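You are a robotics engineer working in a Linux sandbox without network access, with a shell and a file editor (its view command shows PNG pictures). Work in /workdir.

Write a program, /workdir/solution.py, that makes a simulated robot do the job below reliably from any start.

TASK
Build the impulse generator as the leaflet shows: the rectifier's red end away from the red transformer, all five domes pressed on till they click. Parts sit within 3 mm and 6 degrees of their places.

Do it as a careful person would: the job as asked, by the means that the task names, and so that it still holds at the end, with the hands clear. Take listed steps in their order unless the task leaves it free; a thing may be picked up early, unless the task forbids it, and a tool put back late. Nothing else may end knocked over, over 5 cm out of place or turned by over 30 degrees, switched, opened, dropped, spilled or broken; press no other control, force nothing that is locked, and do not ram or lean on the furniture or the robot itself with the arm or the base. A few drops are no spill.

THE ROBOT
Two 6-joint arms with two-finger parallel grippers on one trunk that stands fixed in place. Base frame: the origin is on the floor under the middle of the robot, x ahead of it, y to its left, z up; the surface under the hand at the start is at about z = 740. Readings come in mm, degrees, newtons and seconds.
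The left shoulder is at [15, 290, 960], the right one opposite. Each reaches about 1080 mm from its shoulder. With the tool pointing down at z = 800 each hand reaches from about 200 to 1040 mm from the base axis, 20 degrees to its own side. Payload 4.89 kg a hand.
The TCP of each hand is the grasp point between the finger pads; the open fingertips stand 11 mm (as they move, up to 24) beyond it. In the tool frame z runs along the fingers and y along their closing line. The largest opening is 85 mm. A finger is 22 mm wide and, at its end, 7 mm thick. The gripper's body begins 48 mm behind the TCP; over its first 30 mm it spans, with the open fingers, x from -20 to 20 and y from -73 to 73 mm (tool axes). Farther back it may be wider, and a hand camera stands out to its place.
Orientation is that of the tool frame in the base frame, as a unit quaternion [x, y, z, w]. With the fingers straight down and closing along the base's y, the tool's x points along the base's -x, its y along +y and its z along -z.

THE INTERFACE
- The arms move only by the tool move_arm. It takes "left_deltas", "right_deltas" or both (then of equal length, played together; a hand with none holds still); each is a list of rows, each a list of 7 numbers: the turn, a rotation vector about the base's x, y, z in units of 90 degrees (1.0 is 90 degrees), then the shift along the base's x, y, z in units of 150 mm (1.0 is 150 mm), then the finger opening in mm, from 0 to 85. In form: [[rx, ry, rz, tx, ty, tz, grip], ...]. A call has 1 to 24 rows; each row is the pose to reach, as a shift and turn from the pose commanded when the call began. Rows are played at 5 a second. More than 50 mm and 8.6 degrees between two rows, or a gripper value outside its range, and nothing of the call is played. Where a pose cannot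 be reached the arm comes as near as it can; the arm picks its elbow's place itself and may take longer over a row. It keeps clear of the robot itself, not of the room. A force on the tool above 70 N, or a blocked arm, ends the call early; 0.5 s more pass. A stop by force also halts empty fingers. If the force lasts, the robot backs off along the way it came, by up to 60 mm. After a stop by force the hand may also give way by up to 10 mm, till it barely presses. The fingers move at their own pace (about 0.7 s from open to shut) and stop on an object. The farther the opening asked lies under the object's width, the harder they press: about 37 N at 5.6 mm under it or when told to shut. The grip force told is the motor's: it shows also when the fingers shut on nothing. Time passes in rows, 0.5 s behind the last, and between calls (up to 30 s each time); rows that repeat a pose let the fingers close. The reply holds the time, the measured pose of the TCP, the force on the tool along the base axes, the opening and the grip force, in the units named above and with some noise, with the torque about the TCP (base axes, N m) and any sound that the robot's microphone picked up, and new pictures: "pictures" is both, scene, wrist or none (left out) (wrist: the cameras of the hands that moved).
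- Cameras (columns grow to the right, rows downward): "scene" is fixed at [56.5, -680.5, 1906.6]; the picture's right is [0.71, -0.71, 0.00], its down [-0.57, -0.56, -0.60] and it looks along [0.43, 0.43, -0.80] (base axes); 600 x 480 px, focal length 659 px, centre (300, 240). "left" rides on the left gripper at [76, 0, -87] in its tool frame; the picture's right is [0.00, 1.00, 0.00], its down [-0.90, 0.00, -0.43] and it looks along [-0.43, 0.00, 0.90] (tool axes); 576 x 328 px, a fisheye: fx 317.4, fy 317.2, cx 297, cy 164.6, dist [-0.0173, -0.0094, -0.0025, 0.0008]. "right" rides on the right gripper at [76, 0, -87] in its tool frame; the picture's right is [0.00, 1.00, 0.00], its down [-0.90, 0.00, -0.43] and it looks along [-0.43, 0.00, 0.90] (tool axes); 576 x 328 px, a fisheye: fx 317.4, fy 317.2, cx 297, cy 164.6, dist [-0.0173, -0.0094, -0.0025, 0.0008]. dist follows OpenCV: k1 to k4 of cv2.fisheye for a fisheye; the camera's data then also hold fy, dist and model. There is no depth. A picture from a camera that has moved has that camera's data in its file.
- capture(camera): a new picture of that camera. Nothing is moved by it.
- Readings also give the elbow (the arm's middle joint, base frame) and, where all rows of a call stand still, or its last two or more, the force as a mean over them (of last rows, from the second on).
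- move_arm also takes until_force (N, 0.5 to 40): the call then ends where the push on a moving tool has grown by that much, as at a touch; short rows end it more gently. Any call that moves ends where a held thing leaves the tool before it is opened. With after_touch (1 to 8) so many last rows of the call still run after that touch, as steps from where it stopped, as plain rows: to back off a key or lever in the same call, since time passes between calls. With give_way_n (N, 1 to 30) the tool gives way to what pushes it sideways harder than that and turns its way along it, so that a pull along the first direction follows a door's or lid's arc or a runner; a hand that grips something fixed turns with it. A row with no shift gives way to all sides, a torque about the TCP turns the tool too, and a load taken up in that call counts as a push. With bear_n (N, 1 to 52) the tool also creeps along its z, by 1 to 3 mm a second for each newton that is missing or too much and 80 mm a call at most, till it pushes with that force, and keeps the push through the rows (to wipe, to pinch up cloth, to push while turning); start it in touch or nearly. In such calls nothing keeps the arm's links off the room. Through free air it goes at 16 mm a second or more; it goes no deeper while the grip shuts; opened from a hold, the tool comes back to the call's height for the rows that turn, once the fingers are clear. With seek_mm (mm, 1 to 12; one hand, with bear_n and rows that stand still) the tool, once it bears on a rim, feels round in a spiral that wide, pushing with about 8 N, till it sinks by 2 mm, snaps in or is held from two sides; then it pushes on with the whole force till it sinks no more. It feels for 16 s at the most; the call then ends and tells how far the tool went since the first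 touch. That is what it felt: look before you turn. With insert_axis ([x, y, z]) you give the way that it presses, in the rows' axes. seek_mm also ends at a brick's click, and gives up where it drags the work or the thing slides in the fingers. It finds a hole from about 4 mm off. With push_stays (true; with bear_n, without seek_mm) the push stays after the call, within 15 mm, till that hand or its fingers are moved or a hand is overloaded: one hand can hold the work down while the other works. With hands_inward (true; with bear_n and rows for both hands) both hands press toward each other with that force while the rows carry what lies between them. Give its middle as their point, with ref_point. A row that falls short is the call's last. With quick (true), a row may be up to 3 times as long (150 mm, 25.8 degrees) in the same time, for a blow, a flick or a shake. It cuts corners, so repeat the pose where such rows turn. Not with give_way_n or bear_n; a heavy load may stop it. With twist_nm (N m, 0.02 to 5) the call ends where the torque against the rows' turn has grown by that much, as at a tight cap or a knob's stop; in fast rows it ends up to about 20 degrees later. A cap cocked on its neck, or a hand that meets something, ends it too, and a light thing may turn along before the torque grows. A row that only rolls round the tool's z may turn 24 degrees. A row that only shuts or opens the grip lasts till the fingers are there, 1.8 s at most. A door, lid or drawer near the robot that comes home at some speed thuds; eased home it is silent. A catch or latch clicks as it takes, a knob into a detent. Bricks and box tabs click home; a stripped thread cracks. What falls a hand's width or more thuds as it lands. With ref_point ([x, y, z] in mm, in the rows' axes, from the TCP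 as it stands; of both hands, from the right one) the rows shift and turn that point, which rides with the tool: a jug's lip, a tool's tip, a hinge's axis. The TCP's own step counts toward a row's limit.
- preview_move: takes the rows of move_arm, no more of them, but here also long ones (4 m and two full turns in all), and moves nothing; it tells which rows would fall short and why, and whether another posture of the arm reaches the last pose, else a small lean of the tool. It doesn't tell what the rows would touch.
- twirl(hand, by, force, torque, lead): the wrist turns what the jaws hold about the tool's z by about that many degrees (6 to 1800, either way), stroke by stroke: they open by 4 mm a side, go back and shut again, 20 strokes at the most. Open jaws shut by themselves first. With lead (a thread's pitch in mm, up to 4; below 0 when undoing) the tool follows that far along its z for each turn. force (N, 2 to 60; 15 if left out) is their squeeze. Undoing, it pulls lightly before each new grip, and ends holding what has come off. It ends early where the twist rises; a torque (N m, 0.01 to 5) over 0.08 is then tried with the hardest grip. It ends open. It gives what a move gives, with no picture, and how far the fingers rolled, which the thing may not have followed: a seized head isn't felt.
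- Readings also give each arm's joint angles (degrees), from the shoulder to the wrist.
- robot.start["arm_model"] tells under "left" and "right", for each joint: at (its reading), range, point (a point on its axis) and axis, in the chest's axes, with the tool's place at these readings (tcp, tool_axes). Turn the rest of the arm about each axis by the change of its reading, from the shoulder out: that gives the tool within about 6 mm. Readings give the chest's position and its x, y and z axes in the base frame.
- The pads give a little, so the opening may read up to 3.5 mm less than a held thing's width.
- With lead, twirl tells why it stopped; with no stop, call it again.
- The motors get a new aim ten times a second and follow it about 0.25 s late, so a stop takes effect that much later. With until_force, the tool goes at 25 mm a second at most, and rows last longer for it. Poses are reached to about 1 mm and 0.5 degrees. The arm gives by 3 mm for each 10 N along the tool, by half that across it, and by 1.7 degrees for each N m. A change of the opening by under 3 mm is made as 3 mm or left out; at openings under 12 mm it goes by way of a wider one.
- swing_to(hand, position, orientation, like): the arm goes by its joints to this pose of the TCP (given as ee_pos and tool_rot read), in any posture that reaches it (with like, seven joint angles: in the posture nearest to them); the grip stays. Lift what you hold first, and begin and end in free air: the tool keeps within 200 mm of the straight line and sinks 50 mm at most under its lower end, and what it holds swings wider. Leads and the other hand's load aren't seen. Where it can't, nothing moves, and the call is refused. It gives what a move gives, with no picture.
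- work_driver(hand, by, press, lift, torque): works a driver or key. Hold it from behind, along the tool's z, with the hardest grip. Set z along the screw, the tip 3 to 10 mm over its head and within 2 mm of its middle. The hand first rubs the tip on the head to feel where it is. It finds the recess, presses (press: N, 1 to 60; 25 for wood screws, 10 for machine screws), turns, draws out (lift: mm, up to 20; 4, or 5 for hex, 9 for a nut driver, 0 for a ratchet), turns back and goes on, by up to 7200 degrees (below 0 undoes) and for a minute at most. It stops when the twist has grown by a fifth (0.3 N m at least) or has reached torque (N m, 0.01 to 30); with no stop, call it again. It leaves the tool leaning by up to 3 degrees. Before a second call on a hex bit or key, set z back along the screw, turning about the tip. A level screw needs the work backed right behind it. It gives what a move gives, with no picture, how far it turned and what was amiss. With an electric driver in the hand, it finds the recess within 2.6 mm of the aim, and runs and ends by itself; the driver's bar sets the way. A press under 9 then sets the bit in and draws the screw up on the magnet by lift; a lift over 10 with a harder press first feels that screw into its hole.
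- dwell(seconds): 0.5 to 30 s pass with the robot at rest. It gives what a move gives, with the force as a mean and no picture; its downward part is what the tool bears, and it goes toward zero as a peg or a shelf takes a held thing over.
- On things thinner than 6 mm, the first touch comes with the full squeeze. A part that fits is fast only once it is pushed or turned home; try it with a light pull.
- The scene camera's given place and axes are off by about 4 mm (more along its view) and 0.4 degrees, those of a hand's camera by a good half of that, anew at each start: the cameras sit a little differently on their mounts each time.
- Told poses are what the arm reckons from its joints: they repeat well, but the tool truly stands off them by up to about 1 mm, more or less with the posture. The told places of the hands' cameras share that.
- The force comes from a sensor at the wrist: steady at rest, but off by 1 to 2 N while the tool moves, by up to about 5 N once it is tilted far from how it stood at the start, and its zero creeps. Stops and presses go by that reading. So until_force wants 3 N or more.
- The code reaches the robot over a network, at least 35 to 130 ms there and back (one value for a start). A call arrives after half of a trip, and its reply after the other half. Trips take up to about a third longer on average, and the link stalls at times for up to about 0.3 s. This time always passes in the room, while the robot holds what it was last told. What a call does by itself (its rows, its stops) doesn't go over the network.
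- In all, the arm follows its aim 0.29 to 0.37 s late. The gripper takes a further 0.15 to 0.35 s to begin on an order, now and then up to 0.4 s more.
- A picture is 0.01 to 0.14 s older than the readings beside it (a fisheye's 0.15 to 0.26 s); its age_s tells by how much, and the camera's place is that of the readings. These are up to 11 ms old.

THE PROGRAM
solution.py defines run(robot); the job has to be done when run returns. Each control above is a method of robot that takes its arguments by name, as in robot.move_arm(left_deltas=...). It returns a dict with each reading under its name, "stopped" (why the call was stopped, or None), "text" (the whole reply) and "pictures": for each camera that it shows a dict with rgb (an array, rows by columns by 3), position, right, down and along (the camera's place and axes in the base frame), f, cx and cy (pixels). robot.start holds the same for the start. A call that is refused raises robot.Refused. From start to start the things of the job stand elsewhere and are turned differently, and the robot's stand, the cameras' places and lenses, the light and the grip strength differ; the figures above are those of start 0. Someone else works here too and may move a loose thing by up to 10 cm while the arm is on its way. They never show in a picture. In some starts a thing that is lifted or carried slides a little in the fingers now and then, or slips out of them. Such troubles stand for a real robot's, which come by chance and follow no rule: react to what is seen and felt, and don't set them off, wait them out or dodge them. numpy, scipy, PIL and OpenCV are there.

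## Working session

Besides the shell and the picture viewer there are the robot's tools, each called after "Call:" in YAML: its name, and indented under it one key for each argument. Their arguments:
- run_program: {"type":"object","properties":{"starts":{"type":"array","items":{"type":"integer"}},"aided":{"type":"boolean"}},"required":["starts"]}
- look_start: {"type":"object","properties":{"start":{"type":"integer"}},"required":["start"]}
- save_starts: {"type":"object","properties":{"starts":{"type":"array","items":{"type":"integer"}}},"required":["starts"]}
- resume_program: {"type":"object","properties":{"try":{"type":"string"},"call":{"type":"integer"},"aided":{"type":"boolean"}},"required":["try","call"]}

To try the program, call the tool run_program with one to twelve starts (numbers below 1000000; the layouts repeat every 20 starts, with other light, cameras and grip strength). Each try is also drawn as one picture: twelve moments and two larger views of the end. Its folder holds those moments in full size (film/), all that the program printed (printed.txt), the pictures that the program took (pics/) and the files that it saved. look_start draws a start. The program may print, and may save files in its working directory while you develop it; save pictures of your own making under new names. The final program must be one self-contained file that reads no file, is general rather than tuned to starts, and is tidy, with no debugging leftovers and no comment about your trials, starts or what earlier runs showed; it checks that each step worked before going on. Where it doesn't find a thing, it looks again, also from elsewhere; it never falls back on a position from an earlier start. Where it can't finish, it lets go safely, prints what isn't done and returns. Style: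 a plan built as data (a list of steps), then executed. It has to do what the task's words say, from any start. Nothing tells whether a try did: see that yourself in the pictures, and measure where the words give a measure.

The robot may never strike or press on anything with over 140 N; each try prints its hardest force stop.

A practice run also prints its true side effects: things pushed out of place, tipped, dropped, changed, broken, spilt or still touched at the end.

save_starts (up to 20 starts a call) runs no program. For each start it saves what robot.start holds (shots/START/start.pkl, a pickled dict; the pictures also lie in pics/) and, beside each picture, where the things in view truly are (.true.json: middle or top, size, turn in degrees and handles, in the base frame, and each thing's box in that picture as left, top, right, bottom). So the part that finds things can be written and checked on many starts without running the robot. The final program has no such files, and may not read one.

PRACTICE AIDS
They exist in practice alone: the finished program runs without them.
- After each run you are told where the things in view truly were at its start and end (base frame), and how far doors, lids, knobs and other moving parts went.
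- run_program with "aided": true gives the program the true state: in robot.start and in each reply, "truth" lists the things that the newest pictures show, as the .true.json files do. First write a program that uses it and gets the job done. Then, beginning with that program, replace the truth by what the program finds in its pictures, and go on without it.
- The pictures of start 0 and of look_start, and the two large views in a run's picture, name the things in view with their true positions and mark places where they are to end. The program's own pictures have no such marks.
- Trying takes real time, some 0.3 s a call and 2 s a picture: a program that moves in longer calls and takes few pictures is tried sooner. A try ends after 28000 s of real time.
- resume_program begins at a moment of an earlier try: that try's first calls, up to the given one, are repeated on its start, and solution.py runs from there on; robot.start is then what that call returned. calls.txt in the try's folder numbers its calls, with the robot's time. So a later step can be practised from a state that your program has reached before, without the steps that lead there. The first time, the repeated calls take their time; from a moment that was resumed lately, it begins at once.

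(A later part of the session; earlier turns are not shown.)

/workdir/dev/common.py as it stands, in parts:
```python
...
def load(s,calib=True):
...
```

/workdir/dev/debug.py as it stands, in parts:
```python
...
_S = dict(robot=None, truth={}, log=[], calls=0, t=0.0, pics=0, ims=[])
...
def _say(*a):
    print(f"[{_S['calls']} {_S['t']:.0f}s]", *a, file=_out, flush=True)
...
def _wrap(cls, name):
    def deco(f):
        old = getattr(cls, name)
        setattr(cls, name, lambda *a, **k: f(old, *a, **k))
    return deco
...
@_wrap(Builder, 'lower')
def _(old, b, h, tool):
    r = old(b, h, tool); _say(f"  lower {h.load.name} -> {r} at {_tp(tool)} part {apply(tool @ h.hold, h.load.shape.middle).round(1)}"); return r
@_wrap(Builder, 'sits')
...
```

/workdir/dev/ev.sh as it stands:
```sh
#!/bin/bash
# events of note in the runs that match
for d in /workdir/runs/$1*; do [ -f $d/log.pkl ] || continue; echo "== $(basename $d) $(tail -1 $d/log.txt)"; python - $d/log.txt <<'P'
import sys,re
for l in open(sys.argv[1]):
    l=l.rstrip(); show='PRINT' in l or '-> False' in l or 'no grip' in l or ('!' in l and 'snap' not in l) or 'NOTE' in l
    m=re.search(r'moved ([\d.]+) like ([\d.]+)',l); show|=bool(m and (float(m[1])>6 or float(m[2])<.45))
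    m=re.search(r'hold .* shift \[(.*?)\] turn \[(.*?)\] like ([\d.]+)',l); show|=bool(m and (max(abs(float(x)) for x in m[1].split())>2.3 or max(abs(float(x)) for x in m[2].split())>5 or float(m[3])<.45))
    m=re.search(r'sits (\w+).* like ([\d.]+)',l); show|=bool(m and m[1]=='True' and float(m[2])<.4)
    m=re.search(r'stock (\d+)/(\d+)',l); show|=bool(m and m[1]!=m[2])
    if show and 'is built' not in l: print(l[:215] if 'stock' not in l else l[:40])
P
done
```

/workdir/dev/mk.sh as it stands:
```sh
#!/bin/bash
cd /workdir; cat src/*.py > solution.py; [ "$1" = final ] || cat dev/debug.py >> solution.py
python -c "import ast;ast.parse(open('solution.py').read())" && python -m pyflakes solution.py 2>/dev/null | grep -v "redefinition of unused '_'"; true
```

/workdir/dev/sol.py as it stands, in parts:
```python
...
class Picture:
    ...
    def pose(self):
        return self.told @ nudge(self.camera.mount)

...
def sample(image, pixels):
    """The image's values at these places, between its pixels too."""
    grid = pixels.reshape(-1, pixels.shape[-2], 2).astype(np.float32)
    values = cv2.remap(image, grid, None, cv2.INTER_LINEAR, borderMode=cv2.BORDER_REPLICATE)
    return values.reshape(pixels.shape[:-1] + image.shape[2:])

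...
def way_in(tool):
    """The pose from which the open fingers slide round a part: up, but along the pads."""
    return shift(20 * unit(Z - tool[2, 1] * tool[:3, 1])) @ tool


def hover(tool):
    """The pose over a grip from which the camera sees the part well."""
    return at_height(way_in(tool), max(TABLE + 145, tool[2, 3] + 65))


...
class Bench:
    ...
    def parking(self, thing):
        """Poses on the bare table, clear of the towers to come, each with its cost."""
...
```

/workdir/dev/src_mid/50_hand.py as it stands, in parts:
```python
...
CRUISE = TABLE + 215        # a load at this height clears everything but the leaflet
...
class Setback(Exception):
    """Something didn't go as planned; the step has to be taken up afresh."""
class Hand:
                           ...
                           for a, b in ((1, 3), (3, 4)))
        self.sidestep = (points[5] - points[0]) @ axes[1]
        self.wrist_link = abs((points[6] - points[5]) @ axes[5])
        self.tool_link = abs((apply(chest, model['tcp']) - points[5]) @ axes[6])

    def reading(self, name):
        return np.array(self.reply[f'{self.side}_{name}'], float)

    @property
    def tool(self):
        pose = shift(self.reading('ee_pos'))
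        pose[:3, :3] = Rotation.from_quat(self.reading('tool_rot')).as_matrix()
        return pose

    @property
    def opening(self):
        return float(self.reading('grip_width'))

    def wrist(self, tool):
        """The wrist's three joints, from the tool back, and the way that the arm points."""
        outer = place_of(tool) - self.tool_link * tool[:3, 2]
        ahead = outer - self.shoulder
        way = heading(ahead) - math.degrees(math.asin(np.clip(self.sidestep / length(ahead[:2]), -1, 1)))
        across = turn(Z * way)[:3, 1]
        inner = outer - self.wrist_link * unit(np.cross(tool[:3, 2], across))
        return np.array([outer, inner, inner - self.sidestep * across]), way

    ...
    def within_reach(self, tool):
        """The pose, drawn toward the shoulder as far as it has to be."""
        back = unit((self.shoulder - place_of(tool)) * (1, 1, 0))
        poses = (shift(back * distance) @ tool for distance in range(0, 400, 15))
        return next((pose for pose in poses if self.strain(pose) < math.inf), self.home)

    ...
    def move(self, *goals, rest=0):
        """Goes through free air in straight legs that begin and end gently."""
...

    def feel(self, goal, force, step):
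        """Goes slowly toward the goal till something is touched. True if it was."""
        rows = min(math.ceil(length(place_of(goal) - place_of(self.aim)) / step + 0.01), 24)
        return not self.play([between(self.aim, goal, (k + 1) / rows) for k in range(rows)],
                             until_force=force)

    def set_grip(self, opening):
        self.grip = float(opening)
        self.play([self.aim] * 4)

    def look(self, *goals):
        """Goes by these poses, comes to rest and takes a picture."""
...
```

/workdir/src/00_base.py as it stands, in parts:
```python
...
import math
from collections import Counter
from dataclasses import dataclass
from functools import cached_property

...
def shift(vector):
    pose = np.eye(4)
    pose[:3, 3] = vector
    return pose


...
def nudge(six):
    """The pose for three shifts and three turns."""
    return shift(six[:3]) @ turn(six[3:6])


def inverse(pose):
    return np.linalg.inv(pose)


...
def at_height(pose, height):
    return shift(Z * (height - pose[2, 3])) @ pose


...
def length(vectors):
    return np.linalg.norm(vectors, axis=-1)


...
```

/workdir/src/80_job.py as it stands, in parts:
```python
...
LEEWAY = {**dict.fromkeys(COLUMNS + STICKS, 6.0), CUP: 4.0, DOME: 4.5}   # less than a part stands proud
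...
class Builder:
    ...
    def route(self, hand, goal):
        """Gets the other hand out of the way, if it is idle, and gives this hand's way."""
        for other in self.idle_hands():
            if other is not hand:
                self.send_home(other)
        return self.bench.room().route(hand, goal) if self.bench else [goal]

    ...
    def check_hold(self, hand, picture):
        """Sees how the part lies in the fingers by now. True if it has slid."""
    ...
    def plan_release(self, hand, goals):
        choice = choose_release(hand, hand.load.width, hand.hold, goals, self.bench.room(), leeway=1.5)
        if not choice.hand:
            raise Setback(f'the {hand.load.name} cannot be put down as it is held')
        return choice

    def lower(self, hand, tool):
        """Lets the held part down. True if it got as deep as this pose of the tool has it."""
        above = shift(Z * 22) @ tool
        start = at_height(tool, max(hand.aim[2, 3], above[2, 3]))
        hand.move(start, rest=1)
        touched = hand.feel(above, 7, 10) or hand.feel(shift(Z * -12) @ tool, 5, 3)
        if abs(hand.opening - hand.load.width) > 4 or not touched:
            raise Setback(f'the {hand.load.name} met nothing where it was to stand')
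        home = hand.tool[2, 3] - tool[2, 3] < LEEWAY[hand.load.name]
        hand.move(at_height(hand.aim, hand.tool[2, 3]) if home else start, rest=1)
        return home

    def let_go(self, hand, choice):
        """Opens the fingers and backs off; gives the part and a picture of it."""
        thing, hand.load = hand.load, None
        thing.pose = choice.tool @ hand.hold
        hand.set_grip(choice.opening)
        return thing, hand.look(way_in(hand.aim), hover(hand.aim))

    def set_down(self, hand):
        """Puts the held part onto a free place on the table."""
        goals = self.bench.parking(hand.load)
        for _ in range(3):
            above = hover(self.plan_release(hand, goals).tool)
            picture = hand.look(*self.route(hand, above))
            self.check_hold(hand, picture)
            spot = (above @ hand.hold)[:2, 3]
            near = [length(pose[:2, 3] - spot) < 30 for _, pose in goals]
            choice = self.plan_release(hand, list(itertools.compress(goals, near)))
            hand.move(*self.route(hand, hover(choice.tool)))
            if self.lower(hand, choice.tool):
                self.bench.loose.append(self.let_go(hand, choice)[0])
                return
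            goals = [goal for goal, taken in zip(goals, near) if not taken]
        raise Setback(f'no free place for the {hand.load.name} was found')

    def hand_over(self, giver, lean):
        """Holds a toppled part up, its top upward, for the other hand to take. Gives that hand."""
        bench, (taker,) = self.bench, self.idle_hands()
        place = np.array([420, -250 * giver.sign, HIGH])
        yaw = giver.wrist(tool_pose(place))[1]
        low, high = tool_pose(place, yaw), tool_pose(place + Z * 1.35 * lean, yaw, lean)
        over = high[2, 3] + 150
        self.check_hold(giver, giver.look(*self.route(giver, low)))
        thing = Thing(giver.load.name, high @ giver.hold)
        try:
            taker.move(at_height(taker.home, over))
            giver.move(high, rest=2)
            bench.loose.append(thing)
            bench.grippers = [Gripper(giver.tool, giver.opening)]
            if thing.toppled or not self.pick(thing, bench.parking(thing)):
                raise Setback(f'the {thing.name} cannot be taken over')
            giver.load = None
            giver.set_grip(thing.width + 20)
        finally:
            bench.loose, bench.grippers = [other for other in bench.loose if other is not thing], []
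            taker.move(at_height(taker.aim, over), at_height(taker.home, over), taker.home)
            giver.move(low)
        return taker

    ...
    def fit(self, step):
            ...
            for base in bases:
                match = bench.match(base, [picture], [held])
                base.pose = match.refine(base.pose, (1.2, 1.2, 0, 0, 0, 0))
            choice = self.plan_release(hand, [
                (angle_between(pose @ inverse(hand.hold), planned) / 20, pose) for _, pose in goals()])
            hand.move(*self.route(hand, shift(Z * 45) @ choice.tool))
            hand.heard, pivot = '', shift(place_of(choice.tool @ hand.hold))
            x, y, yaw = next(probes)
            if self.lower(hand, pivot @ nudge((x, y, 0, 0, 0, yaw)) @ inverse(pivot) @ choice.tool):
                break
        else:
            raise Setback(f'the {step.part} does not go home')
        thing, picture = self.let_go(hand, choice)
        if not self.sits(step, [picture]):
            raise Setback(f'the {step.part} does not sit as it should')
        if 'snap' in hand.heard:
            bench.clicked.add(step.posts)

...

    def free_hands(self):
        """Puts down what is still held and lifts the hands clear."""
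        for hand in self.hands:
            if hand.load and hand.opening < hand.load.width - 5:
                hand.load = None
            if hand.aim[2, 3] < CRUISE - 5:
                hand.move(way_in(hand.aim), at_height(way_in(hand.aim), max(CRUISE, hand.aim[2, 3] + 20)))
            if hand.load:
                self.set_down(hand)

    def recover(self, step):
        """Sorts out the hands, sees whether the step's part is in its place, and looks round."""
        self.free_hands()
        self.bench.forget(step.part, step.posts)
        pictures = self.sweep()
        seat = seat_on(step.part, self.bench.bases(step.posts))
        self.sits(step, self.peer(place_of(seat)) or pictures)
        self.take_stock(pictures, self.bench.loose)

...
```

```bash
cd /workdir && for s in 1012 1014 1015 1016; do echo == $s; sed -e 's/ | before.*//' -e 's/\(stock [0-9/]* cpu [0-9]*\).*/\1/' runs/014_start$s/log.txt | grep -v -E 'touch|stop text|thud|^ |^Trace' | awk '/NOTE fallen|!/{p=1} p||/NOTE/' | cut -c1-220; done
```

```text
== 1012
[51 125s] NOTE dropped connecting cup
[64 159s] NOTE dropped corona dome
[75 190s] NOTE dropped connecting cup
[88 222s] NOTE dropped corona dome
[163 442s] NOTE fallen [('corona dome', 'err [-0.5  0.4 -1.6] yaw -0.0 tilt 178.2/175')]
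[168 484s]   close corona dome [ 710.1 -411.3  750.9] moved 0.6 like 0.87 err [ 0.1  0.7 -2.1] yaw 0.0 tilt 177.2/175
[172 495s]   picked corona dome by right [ 710.9 -410.8  768.1] yaw 18 off 8 open 41.6 hold [ 0.8 -0.   5.4]
[172 495s] NOTE hand_over corona dome from right pitch 142
[175 502s]   hold corona dome shift [-0.2  0.7  0.1] turn [ 0. -0.  0.] like 0.75 open 41.6 err [ 0.2  1.  -1.4] yaw 0.0 tilt 170.1/173
[181 520s]   close corona dome [ 425.9  257.8 1255.2] moved 1.3 like 0.88 err [-0.1  0.8  1.2] yaw -0.0 tilt 31.3/30
[185 531s]   picked corona dome by left [ 429.3  263.2 1265.5] yaw -40 off 31 open 42.0 hold [-0.1 -0.  24.1]
[189 544s] NOTE taken over
[192 554s]   hold corona dome shift [-0.3  0.  -0.1] turn [-0.  0. -0.] like 0.72 open 42.0 err [-0.6  0.8  0.7] yaw -0.0 tilt 0.4/2
[197 565s]   lower corona dome -> True at [ 478.6 -213.8  764.1] yaw -32 off 0 part [ 479. -214.  752.]
[266 767s] stock 17/18 cpu 301
[266 767s] NOTE fallen []
[268 802s] END cpu 951
== 1014
[97 286s] NOTE dropped connecting cup
[103 302s] NOTE the corona dome is not where it was
[141 398s] NOTE fallen []
[143 433s] END cpu 283
== 1015
[51 127s] NOTE dropped connecting cup
[63 158s]    ! None right hand out of reach, approached as far as the arm can: row 10 (row 10: joint 3 at its end (1 is at the shoulder); short by 4.0 mm and 3.0 degrees)
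[63 158s] NOTE the right arm was stopped: None
[64 160s]    ! None right hand out of reach, approached as far as the arm can: row 4 (row 4: joint 3 at its end (1 is at the shoulder); short by 17.0 mm and 0.0 degrees)
[64 160s] PRINT the right arm was stopped: None
[65 161s]    ! None right hand out of reach, approached as far as the arm can: row 3 (row 3: joint 3 at its end (1 is at the shoulder); short by 6.0 mm and 0.0 degrees)
[65 161s] PRINT the right arm was stopped: None
[66 163s]    ! None right hand out of reach, approached as far as the arm can: row 3 (row 3: joint 3 at its end (1 is at the shoulder); short by 6.0 mm and 0.0 degrees)
[66 163s] PRINT the right arm was stopped: None
[67 164s]    ! None right hand out of reach, approached as far as the arm can: row 3 (row 3: joint 3 at its end (1 is at the shoulder); short by 6.0 mm and 0.0 degrees)
[67 164s] PRINT Traceback (most recent call last):
<run_path>.Setback: the right arm was stopped: None

[67 164s] END cpu 33
== 1016
[50 120s] NOTE dropped connecting cup
[62 151s] NOTE dropped corona dome
[73 179s] NOTE dropped connecting cup
[86 212s] NOTE dropped corona dome
[123 301s] NOTE fallen [('corona dome', 'err [ 0.7  0.1 -1.1] yaw 0.0 tilt 178.8/180'), ('connecting cup', 'err [-0.3 -0.4 -0.3] yaw -3.3 tilt 157.9/157')]
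[128 342s]   close corona dome [454.5  86.7 751.5] moved 0.5 like 0.95 err [ 1.5 -0.3 -0.5] yaw 0.0 tilt 174.7/180
[132 353s]   picked corona dome by left [454.6  86.9 769.7] yaw -25 off 5 open 41.6 hold [0.5 0.  6.3]
[132 353s] NOTE hand_over corona dome from left pitch 142
[134 358s]   hold corona dome shift [ 0.  -0.1 -0.1] turn [ 0. -0. -0.] like 0.59 open 41.6 err [ 0.9 -1.5 -0.8] yaw 0.0 tilt 169.8/175
[140 374s]   close corona dome [ 426.6 -258.5 1256.5] moved 0.3 like 0.88 err [-0.4 -0.5  1.5] yaw -0.0 tilt 33.1/33
[144 384s]   picked corona dome by right [ 431.4 -263.8 1267. ] yaw 40 off 33 open 41.6 hold [ 0.2 -0.  24.7]
[148 397s] NOTE taken over
[151 406s]   hold corona dome shift [-0.1  0.7  0.1] turn [-0. -0. -0.] like 0.80 open 41.6 err [-0.5 -0.1  1.3] yaw -0.0 tilt 0.2/1
[156 416s]   lower corona dome -> True at [428.6 109.  764.8] yaw 49 off 0 part [428.  109.5 752. ]
[163 430s]   close connecting cup [ 527.6 -303.8  755.8] moved 0.4 like 0.58 err [-0.4 -0.8 -0.2] yaw -0.8 tilt 158.3/157
[167 441s]   picked connecting cup by right [ 528.3 -304.9  769.4] yaw -145 off 12 open 41.6 hold [ 6.3 -0.  -1.3]
[167 441s] NOTE hand_over connecting cup from right pitch 142
[170 450s]   hold connecting cup shift [ 0.1  0.4 -0.1] turn [ 0.  0. -0.] like 0.51 open 41.6 err [-0.7 -0.  -0.7] yaw -5.3 tilt 150.2/149
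[176 466s]   close connecting cup [ 424.   255.4 1252.7] moved 0.9 like 0.69 err [-0.   0.4  0.7] yaw -0.7 tilt 7.3/7
[180 474s]   picked connecting cup by left [ 424.6  256.5 1264. ] yaw -40 off 7 open 41.6 hold [-0.3 -0.  28.4]
[183 486s] NOTE taken over
[186 496s]   hold connecting cup shift [-0.2  0.7  0. ] turn [-0. -0.  0.] like 0.68 open 41.6 err [0.2 0.  0.2] yaw -1.2 tilt 0.3/0
[191 506s]   lower connecting cup -> True at [ 427.2 -153.2  768.4] yaw -51 off 0 part [ 428.  -153.1  757. ]
[222 551s] stock 18/18 cpu 4
[222 551s] NOTE fallen []
[222 551s] END cpu 345
```

```bash
cd /workdir && python - <<'E'
def sub(f,a,b,n=1):
    s=open('src/'+f).read(); assert s.count(a)>=1,(f,a); assert n!=1 or s.count(a)==1,(f,a,s.count(a)); open('src/'+f,'w').write(s.replace(a,b))
def between(f,a,b,new):
    s=open('src/'+f).read(); i=s.index(a); j=s.index(b,i); open('src/'+f,'w').write(s[:i]+new+s[j:])
sub('00_base.py','from collections import Counter\n','from collections import Counter\nfrom contextlib import suppress\n')
f='50_hand.py'
sub(f,'''    def wrist(self, tool):''','''    @property
    def holding(self):
        """Whether the load still keeps the fingers apart."""
        return bool(self.load) and self.opening > self.load.width - 5

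    def wrist(self, tool):''')
sub(f,'''    def feel(self, goal''','''    def retreat(self, *goals):
        """Like move, but it goes on after one stop, as when the load is lost on the way."""
        try:
            self.move(*goals)
        except Setback:
            self.move(*goals)

    def feel(self, goal''')
f='80_job.py'
sub(f,'''            taker.move(at_height(taker.aim, over), at_height(taker.home, over), taker.home)
            giver.move(low)''','''            taker.retreat(at_height(taker.aim, over), at_height(taker.home, over), taker.home)
            giver.retreat(low)''')
between(f,"    def lower(self","    def let_go(",'''    def lower(self, hand, tool, leeway):
        """Lets the held part down. True if it got within the leeway of this pose of the tool."""
        above = shift(Z * 22) @ tool
        start = at_height(tool, max(hand.aim[2, 3], above[2, 3]))
        hand.move(start, rest=1)
        touched = hand.feel(above, 7, 10) or hand.feel(shift(Z * -12) @ tool, 5, 3)
        if not (touched and hand.holding):
            raise Setback(f'the {hand.load.name} met nothing where it was to stand')
        home = hand.tool[2, 3] - tool[2, 3] < leeway
        hand.move(at_height(hand.aim, hand.tool[2, 3]) if home else start, rest=1)
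        return home

''')
between(f,"    def set_down(self","    def hand_over(",'''    def set_down(self, hand):
        """Puts the held part onto a free place on the table."""
        goals = self.bench.parking(hand.load)
        for leeway in (5, 10, 25):
            above = hover(self.plan_release(hand, goals).tool)
            picture = hand.look(*self.route(hand, above))
            with suppress(Setback):             # out of sight, it is still put down by feel
                self.check_hold(hand, picture)
            spot = (above @ hand.hold)[:2, 3]
            near = [length(pose[:2, 3] - spot) < 30 for _, pose in goals]
            choice = self.plan_release(hand, list(itertools.compress(goals, near)))
            hand.move(*self.route(hand, hover(choice.tool)))
            if self.lower(hand, choice.tool, leeway):
                self.bench.loose.append(self.let_go(hand, choice)[0])
                return
            goals = [goal for goal, taken in zip(goals, near) if not taken]
        raise Setback(f'no free place for the {hand.load.name} was found')

''')
sub(f,"            if self.lower(hand, pivot @ nudge((x, y, 0, 0, 0, yaw)) @ inverse(pivot) @ choice.tool):\n","            tool = pivot @ nudge((x, y, 0, 0, 0, yaw)) @ inverse(pivot) @ choice.tool\n            if self.lower(hand, tool, LEEWAY[step.part]):\n")
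between(f,"    def free_hands(self","    def recover(",'''    def free_hands(self):
        """Lifts the hands clear and puts down what is still held."""
        for hand in self.hands:
            if hand.aim[2, 3] < CRUISE - 5:
                hand.feel(way_in(hand.aim), 30, 10)
                hand.retreat(hand.within_reach(at_height(hand.aim, CRUISE)))
            if not hand.holding:
                hand.load = None
        for hand in self.hands:
            if hand.load:
                self.set_down(hand)

''')
s=open('dev/debug.py').read()
s=s.replace("def _(old, b, h, tool):\n    r = old(b, h, tool);","def _(old, b, h, tool, leeway):\n    r = old(b, h, tool, leeway);")
s+='''if 2000 <= _N < 3000:
    _rng = random.Random(_N); _S['drops'] = set(_rng.sample(range(18), 3)); _S['fetches'] = 0
    @_wrap(Builder, 'fetch')
    def _(old, b, name, goals):
        h = old(b, name, goals); _S['fetches'] += 1
        if _S['fetches'] - 1 in _S['drops']:
            goal = b.plan_release(h, goals).tool; up = at_height(h.aim, CRUISE); share = _rng.choice((0, 0, .3, .6))
            h.move(at_height(up, CRUISE - _rng.uniform(0, 60) * (share == 0)))
            if share: h.move(*b.route(h, between(up, at_height(goal, CRUISE), share)))
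            g = h.grip; h.set_grip(g + 14); h.set_grip(g); _say('NOTE dropped', name, share); raise Setback('injected drop')
        return h
'''
open('dev/debug.py','w').write(s)
E
bash dev/mk.sh; sed -n '/def press/,/def free_hands/p' src/80_job.py
```

```text
    def press(self, step):
        """Presses a dome with the shut fingertips, harder and harder, till it clicks."""
        self.fit(step)
        if step.posts in self.bench.clicked:
            return
        dome, = self.bench.bases(step.posts)
        room, top = self.bench.room([dome]), apply(dome.pose, Z * dome.shape.top)
        tools = [tool_pose(top, yaw, lean) @ shift(Z * -fingertip(0))
                 for yaw in range(-90, 91, 15) for lean in (0, 6, 12)]
        hand, tool = min(
            ((hand, tool) for hand in self.hands for tool in tools if room.gap(hand, tool, 0) > 8),
            key=lambda pair: full_strain(*pair) + length(yaw_and_swing(pair[1])[1]) / 6
            + 0.5 * (length(place_of(pair[0].aim) - top) > 200))
        hand.grip, hand.heard = 0.0, ''
        hand.move(*self.route(hand, hover(tool)))
        hand.set_grip(0)
        hand.move(shift(Z * 14) @ tool, rest=3)
        unloaded = hand.reading('wrist_force')
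        if not hand.feel(shift(Z * -8) @ tool, 5, 3):
            raise Setback('the fingers found no dome to press')
        while ('snap' not in hand.heard and length(hand.reading('wrist_force') - unloaded) < 52
               and hand.tool[2, 3] > tool[2, 3] - 6 and hand.aim[2, 3] > tool[2, 3] - 35):
            hand.move(shift(Z * -3.5) @ hand.aim, rest=1)
        hand.move(hover(tool))
        if 'snap' not in hand.heard:
            raise Setback('the dome did not click')
        self.bench.clicked.add(step.posts)

    # ---- going through with it

    def free_hands(self):
```

Call:
run_program:
  starts: [2001,2013,2004,2017,2018,2019]
  aided: true

```text
start 2001: the program ran to its end; ended at 1459 s after 634 calls; force stops 0; side effects: none; picture: runs/015_start2001/film.png
truly, at the start (base frame, mm): support insulator middle [844.0, -95.0, 787.0], turned 37.0 degrees; blue capacitor middle [951.0, 158.0, 787.0], turned 50.0 degrees; tail resistor middle [521.0, 214.0, 787.0], turned -70.0 degrees; yellow capacitor middle [782.0, 41.0, 787.0], turned -127.0 degrees; connecting cup middle [764.0, 192.0, 757.0], turned 77.0 degrees; connecting cup middle [662.0, 143.0, 757.0], turned -26.0 degrees; connecting cup middle [534.0, 51.0, 757.0], turned 47.0 degrees; connecting cup middle [565.0, 140.0, 757.0], turned 97.0 degrees; connecting cup middle [661.0, 61.0, 757.0], turned 153.0 degrees; rectifier stick middle [768.0, -535.0, 749.0], turned 70.0 degrees; green resistor middle [638.0, -554.0, 749.0], turned -31.0 degrees; spark gap tube middle [557.0, -386.0, 749.0], turned -131.0 degrees; orange resistor middle [696.0, -239.0, 763.0], turned -78.0 degrees; corona dome middle [882.0, -486.0, 752.0], turned 2.0 degrees; corona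 dome middle [831.0, -255.0, 752.0], turned -140.0 degrees; corona dome middle [892.0, -419.0, 752.0], turned -12.0 degrees
truly, at the end (base frame, mm): support insulator middle [745.0, -141.0, 807.0], turned 0.0 degrees; blue capacitor middle [745.0, -245.0, 807.0], turned 90.0 degrees; tail resistor middle [640.0, -246.0, 807.0], turned -90.0 degrees; yellow capacitor middle [640.0, -140.0, 807.0], turned 179.0 degrees; connecting cup middle [640.0, -140.0, 862.0], turned 90.0 degrees; connecting cup middle [640.0, -246.0, 862.0], turned -90.0 degrees; connecting cup middle [745.0, -140.0, 862.0], turned 0.0 degrees; connecting cup middle [745.0, -35.0, 862.0], turned 90.0 degrees; connecting cup middle [745.0, -245.0, 862.0], turned 91.0 degrees; rectifier stick middle [746.0, -88.0, 864.0], turned -90.0 degrees; green resistor middle [745.0, -193.0, 864.0], turned 90.0 degrees; spark gap tube middle [693.0, -246.0, 864.0], turned -180.0 degrees; orange resistor middle [641.0, -193.0, 864.0], turned 90.0 degrees; corona dome middle [745.0, -245.0, 883.0], turned 62.0 degrees; corona dome middle [640.0, -140.0, 883.0], turned 180.0 degrees; corona dome middle [640.0, -246.0, 883.0], turned 18.0 degrees
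fit the support insulator at brown: injected drop
fit the support insulator at brown: injected drop
fit the rectifier stick at red and brown: injected drop
The impulse generator is built.
calls 634 time 1458.6

start 2013: the program ran to its end; ended at 2267 s after 835 calls; force stops 0; side effects: none; picture: runs/015_start2013/film.png
truly, at the start (base frame, mm): support insulator middle [639.0, 284.0, 787.0], turned -94.0 degrees; blue capacitor middle [462.0, 263.0, 787.0], turned 46.0 degrees; tail resistor middle [805.0, 270.0, 787.0], turned 77.0 degrees; yellow capacitor middle [713.0, -27.0, 787.0], turned -81.0 degrees; connecting cup middle [551.0, 277.0, 757.0], turned 20.0 degrees; connecting cup middle [498.0, 88.0, 757.0], turned 159.0 degrees; connecting cup middle [437.0, -100.0, 757.0], turned 87.0 degrees; connecting cup middle [713.0, 203.0, 757.0], turned -41.0 degrees; connecting cup middle [606.0, 178.0, 757.0], turned 136.0 degrees; rectifier stick middle [466.0, -195.0, 753.0], turned -11.0 degrees; green resistor middle [517.0, -362.0, 753.0], turned 22.0 degrees; spark gap tube middle [704.0, -205.0, 758.0], turned -175.0 degrees; orange resistor middle [593.0, -460.0, 749.0], turned 3.0 degrees; corona dome middle [642.0, -523.0, 752.0], turned 146.0 degrees; corona dome middle [420.0, -275.0, 752.0], turned 89.0 degrees; corona dome middle [902.0, -431.0, 752.0], turned 50.0 degrees
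truly, at the end (base frame, mm): support insulator middle [645.0, -140.0, 807.0], turned -90.0 degrees; blue capacitor middle [645.0, -245.0, 807.0], turned -91.0 degrees; tail resistor middle [540.0, -245.0, 807.0], turned 0.0 degrees; yellow capacitor middle [540.0, -140.0, 807.0], turned -91.0 degrees; connecting cup middle [645.0, -35.0, 862.0], turned -2.0 degrees; connecting cup middle [540.0, -245.0, 862.0], turned 91.0 degrees; connecting cup middle [645.0, -140.0, 862.0], turned 91.0 degrees; connecting cup middle [540.0, -140.0, 862.0], turned -91.0 degrees; connecting cup middle [645.0, -245.0, 862.0], turned 89.0 degrees; rectifier stick middle [644.0, -87.0, 864.0], turned -90.0 degrees; green resistor middle [646.0, -193.0, 864.0], turned 90.0 degrees; spark gap tube middle [537.0, -213.0, 763.0], turned 11.0 degrees; orange resistor middle [511.0, 71.0, 749.0], turned 30.0 degrees; corona dome middle [642.0, -523.0, 752.0], turned 146.0 degrees; corona dome middle [427.0, 0.0, 752.0], turned 118.0 degrees; corona dome middle [902.0, -431.0, 752.0], turned 50.0 degrees
fit the blue capacitor at blue: injected drop
fit the connecting cup at red: the fingers missed the connecting cup
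fit the spark gap tube at blue and white: injected drop
fit the spark gap tube at blue and white: the spark gap tube cannot be gripped
fit the spark gap tube at blue and white: the spark gap tube cannot be gripped
fit the spark gap tube at blue and white: the spark gap tube cannot be gripped
fit the spark gap tube at blue and white: the spark gap tube cannot be gripped
fit the spark gap tube at blue and white: the spark gap tube cannot be gripped
Stopping: it was tried six times. Not done:
  fit the spark gap tube at blue and white
  fit the orange resistor at white and yellow
  fit the corona dome at red
  press the corona dome at red
  fit the corona dome at brown
  press the corona dome at brown
  fit the corona dome at blue
  press the corona dome at blue
  fit the corona dome at white
  press the corona dome at white
  fit the corona dome at yellow
  press the corona dome at yellow
calls 835 time 2267.3

start 2004: the program ran to its end; ended at 1604 s after 643 calls; force stops 0; side effects: none; picture: runs/015_start2004/film.png
truly, at the start (base frame, mm): support insulator middle [812.0, 6.0, 787.0], turned -128.0 degrees; blue capacitor middle [672.0, 390.0, 787.0], turned 129.0 degrees; tail resistor middle [556.0, 209.0, 787.0], turned 38.0 degrees; yellow capacitor middle [576.0, 24.0, 787.0], turned 146.0 degrees; connecting cup middle [558.0, -54.0, 757.0], turned 99.0 degrees; connecting cup middle [542.0, 120.0, 757.0], turned -143.0 degrees; connecting cup middle [779.0, 223.0, 757.0], turned -13.0 degrees; connecting cup middle [563.0, 321.0, 757.0], turned 96.0 degrees; connecting cup middle [667.0, 248.0, 757.0], turned -36.0 degrees; rectifier stick middle [718.0, -160.0, 749.0], turned -8.0 degrees; green resistor middle [663.0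, -326.0, 749.0], turned 178.0 degrees; spark gap tube middle [794.0, -246.0, 766.0], turned -90.0 degrees; orange resistor middle [692.0, -45.0, 763.0], turned 78.0 degrees; corona dome middle [803.0, -350.0, 752.0], turned -140.0 degrees; corona dome middle [572.0, -196.0, 752.0], turned 110.0 degrees; corona dome middle [531.0, -295.0, 752.0], turned -161.0 degrees
truly, at the end (base frame, mm): support insulator middle [745.0, 10.0, 807.0], turned -88.0 degrees; blue capacitor middle [745.0, -95.0, 807.0], turned 89.0 degrees; tail resistor middle [640.0, -95.0, 807.0], turned 1.0 degrees; yellow capacitor middle [640.0, 10.0, 807.0], turned 179.0 degrees; connecting cup middle [745.0, 10.0, 862.0], turned 90.0 degrees; connecting cup middle [745.0, -95.0, 862.0], turned 179.0 degrees; connecting cup middle [640.0, 10.0, 862.0], turned -1.0 degrees; connecting cup middle [745.0, 114.0, 862.0], turned 90.0 degrees; connecting cup middle [640.0, -95.0, 862.0], turned -89.0 degrees; rectifier stick middle [745.0, 62.0, 864.0], turned -90.0 degrees; green resistor middle [746.0, -43.0, 864.0], turned -90.0 degrees; spark gap tube middle [693.0, -95.0, 864.0], turned 180.0 degrees; orange resistor middle [640.0, -43.0, 864.0], turned 90.0 degrees; corona dome middle [640.0, -95.0, 883.0], turned -110.0 degrees; corona dome middle [745.0, 114.0, 883.0], turned 140.0 degrees; corona dome middle [745.0, -95.0, 883.0], turned -141.0 degrees
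fit the support insulator at brown: injected drop
fit the connecting cup at brown: injected drop
fit the corona dome at brown: injected drop
The impulse generator is built.
calls 643 time 1604.4

start 2017: the program ran to its end; ended at 1316 s after 562 calls; force stops 0; side effects: none; picture: runs/015_start2017/film.png
truly, at the start (base frame, mm): support insulator middle [538.0, 75.0, 787.0], turned -65.0 degrees; blue capacitor middle [928.0, 373.0, 787.0], turned 3.0 degrees; tail resistor middle [520.0, 363.0, 787.0], turned -151.0 degrees; yellow capacitor middle [620.0, 194.0, 787.0], turned 8.0 degrees; connecting cup middle [833.0, 268.0, 757.0], turned -116.0 degrees; connecting cup middle [535.0, 187.0, 757.0], turned 61.0 degrees; connecting cup middle [642.0, 296.0, 757.0], turned -149.0 degrees; connecting cup middle [733.0, 292.0, 757.0], turned -22.0 degrees; connecting cup middle [690.0, 372.0, 757.0], turned -18.0 degrees; rectifier stick middle [585.0, -79.0, 758.0], turned -26.0 degrees; green resistor middle [509.0, -190.0, 749.0], turned 107.0 degrees; spark gap tube middle [763.0, -77.0, 763.0], turned -178.0 degrees; orange resistor middle [894.0, -288.0, 749.0], turned -163.0 degrees; corona dome middle [808.0, -396.0, 752.0], turned -35.0 degrees; corona dome middle [543.0, -354.0, 752.0], turned -81.0 degrees; corona dome middle [622.0, -424.0, 752.0], turned 76.0 degrees
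truly, at the end (base frame, mm): support insulator middle [745.0, -40.0, 807.0], turned -90.0 degrees; blue capacitor middle [745.0, -145.0, 807.0], turned 0.0 degrees; tail resistor middle [640.0, -145.0, 807.0], turned -179.0 degrees; yellow capacitor middle [640.0, -40.0, 807.0], turned 0.0 degrees; connecting cup middle [640.0, -40.0, 862.0], turned -179.0 degrees; connecting cup middle [745.0, -41.0, 862.0], turned 1.0 degrees; connecting cup middle [745.0, 65.0, 862.0], turned 180.0 degrees; connecting cup middle [640.0, -145.0, 862.0], turned -91.0 degrees; connecting cup middle [745.0, -145.0, 862.0], turned -89.0 degrees; rectifier stick middle [744.0, 11.0, 864.0], turned -91.0 degrees; green resistor middle [745.0, -93.0, 864.0], turned 90.0 degrees; spark gap tube middle [693.0, -146.0, 864.0], turned -180.0 degrees; orange resistor middle [641.0, -93.0, 864.0], turned 90.0 degrees; corona dome middle [640.0, -40.0, 883.0], turned -5.0 degrees; corona dome middle [745.0, 65.0, 883.0], turned -41.0 degrees; corona dome middle [745.0, -145.0, 883.0], turned 96.0 degrees
fit the connecting cup at blue: injected drop
fit the rectifier stick at red and brown: injected drop
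fit the orange resistor at white and yellow: injected drop
The impulse generator is built.
calls 562 time 1316.4

start 2018: the program ran to its end; ended at 2261 s after 937 calls; force stops 0; side effects: none; picture: runs/015_start2018/film.png
truly, at the start (base frame, mm): support insulator middle [753.0, 386.0, 787.0], turned -131.0 degrees; blue capacitor middle [383.0, 402.0, 787.0], turned 29.0 degrees; tail resistor middle [588.0, 340.0, 787.0], turned 52.0 degrees; yellow capacitor middle [675.0, 338.0, 787.0], turned -100.0 degrees; connecting cup middle [453.0, 268.0, 757.0], turned 154.0 degrees; connecting cup middle [476.0, 387.0, 757.0], turned -30.0 degrees; connecting cup middle [462.0, 183.0, 757.0], turned 28.0 degrees; connecting cup middle [373.0, 78.0, 757.0], turned -113.0 degrees; connecting cup middle [392.0, 153.0, 757.0], turned -100.0 degrees; rectifier stick middle [532.0, 98.0, 763.0], turned -134.0 degrees; green resistor middle [521.0, -23.0, 763.0], turned 84.0 degrees; spark gap tube middle [417.0, -14.0, 749.0], turned 80.0 degrees; orange resistor middle [735.0, -306.0, 749.0], turned 18.0 degrees; corona dome middle [374.0, -123.0, 752.0], turned -116.0 degrees; corona dome middle [828.0, -264.0, 752.0], turned 88.0 degrees; corona dome middle [490.0, -360.0, 752.0], turned 138.0 degrees
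truly, at the end (base frame, mm): support insulator middle [595.0, 10.0, 807.0], turned -179.0 degrees; blue capacitor middle [595.0, -95.0, 807.0], turned 0.0 degrees; tail resistor middle [490.0, -95.0, 807.0], turned -89.0 degrees; yellow capacitor middle [490.0, 10.0, 807.0], turned -179.0 degrees; connecting cup middle [595.0, -95.0, 862.0], turned 89.0 degrees; connecting cup middle [490.0, -95.0, 862.0], turned -91.0 degrees; connecting cup middle [490.0, 10.0, 862.0], turned 1.0 degrees; connecting cup middle [595.0, 10.0, 862.0], turned -89.0 degrees; connecting cup middle [595.0, 115.0, 862.0], turned -90.0 degrees; rectifier stick middle [595.0, 62.0, 864.0], turned -90.0 degrees; green resistor middle [596.0, -42.0, 864.0], turned 90.0 degrees; spark gap tube middle [542.0, -96.0, 864.0], turned 0.0 degrees; orange resistor middle [491.0, -43.0, 864.0], turned 90.0 degrees; corona dome middle [490.0, -95.0, 883.0], turned -126.0 degrees; corona dome middle [490.0, 10.0, 883.0], turned 128.0 degrees; corona dome middle [595.0, 10.0, 883.0], turned -154.0 degrees
fit the support insulator at brown: injected drop
fit the tail resistor at white: the left arm was stopped: stopped in row 6 (left hand): the held thing left the tool; the commanded pose is now the measured one
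fit the tail resistor at white: there is no free way for the hand
fit the tail resistor at white: the tail resistor met nothing where it was to stand
fit the tail resistor at white: injected drop
fit the tail resistor at white: there is no free way for the hand
fit the yellow capacitor at yellow: the left arm was stopped: stopped in row 14 (left hand): the held thing left the tool; the commanded pose is now the measured one
fit the corona dome at red: injected drop
The impulse generator is built.
calls 937 time 2260.7

start 2019: the program ran to its end; ended at 2403 s after 877 calls; force stops 0; side effects: none; picture: runs/015_start2019/film.png
truly, at the start (base frame, mm): support insulator middle [790.0, 198.0, 787.0], turned -53.0 degrees; blue capacitor middle [1003.0, 303.0, 787.0], turned 119.0 degrees; tail resistor middle [583.0, 210.0, 787.0], turned -133.0 degrees; yellow capacitor middle [874.0, 192.0, 787.0], turned 140.0 degrees; connecting cup middle [646.0, 333.0, 757.0], turned 88.0 degrees; connecting cup middle [698.0, 171.0, 757.0], turned 153.0 degrees; connecting cup middle [962.0, 185.0, 757.0], turned -86.0 degrees; connecting cup middle [596.0, -26.0, 757.0], turned -163.0 degrees; connecting cup middle [845.0, 301.0, 757.0], turned 135.0 degrees; rectifier stick middle [796.0, 1.0, 763.0], turned 9.0 degrees; green resistor middle [865.0, -116.0, 749.0], turned 79.0 degrees; spark gap tube middle [699.0, -222.0, 749.0], turned -3.0 degrees; orange resistor middle [571.0, -100.0, 749.0], turned 171.0 degrees; corona dome middle [905.0, -404.0, 752.0], turned -18.0 degrees; corona dome middle [736.0, -398.0, 752.0], turned 95.0 degrees; corona dome middle [660.0, -423.0, 752.0], turned 27.0 degrees
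truly, at the end (base frame, mm): support insulator middle [795.0, -40.0, 807.0], turned -90.0 degrees; blue capacitor middle [795.0, -146.0, 807.0], turned 89.0 degrees; tail resistor middle [690.0, -145.0, 807.0], turned -178.0 degrees; yellow capacitor middle [690.0, -40.0, 807.0], turned 89.0 degrees; connecting cup middle [795.0, 65.0, 862.0], turned 90.0 degrees; connecting cup middle [795.0, -146.0, 862.0], turned 89.0 degrees; connecting cup middle [690.0, -40.0, 862.0], turned -2.0 degrees; connecting cup middle [795.0, -40.0, 862.0], turned 180.0 degrees; connecting cup middle [690.0, -145.0, 862.0], turned 89.0 degrees; rectifier stick middle [796.0, 1.0, 763.0], turned 9.0 degrees; green resistor middle [581.0, 78.0, 749.0], turned 30.0 degrees; spark gap tube middle [581.0, -387.0, 749.0], turned 0.0 degrees; orange resistor middle [664.0, 174.0, 749.0], turned -180.0 degrees; corona dome middle [905.0, -404.0, 752.0], turned -18.0 degrees; corona dome middle [736.0, -398.0, 752.0], turned 95.0 degrees; corona dome middle [660.0, -423.0, 752.0], turned 27.0 degrees
fit the connecting cup at red: the fingers missed the connecting cup
fit the connecting cup at red: injected drop
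fit the connecting cup at blue: injected drop
fit the rectifier stick at red and brown: the rectifier stick cannot be gripped
fit the rectifier stick at red and brown: the rectifier stick cannot be gripped
fit the rectifier stick at red and brown: the rectifier stick cannot be gripped
fit the rectifier stick at red and brown: the rectifier stick cannot be gripped
fit the rectifier stick at red and brown: the rectifier stick cannot be gripped
fit the rectifier stick at red and brown: the rectifier stick cannot be gripped
Stopping: it was tried six times. Not done:
  fit the rectifier stick at red and brown
  fit the green resistor at brown and blue
  fit the spark gap tube at blue and white
  fit the orange resistor at white and yellow
  fit the corona dome at red
  press the corona dome at red
  fit the corona dome at brown
  press the corona dome at brown
  fit the corona dome at blue
  press the corona dome at blue
  fit the corona dome at white
  press the corona dome at white
  fit the corona dome at yellow
  press the corona dome at yellow
calls 877 time 2403.1
```

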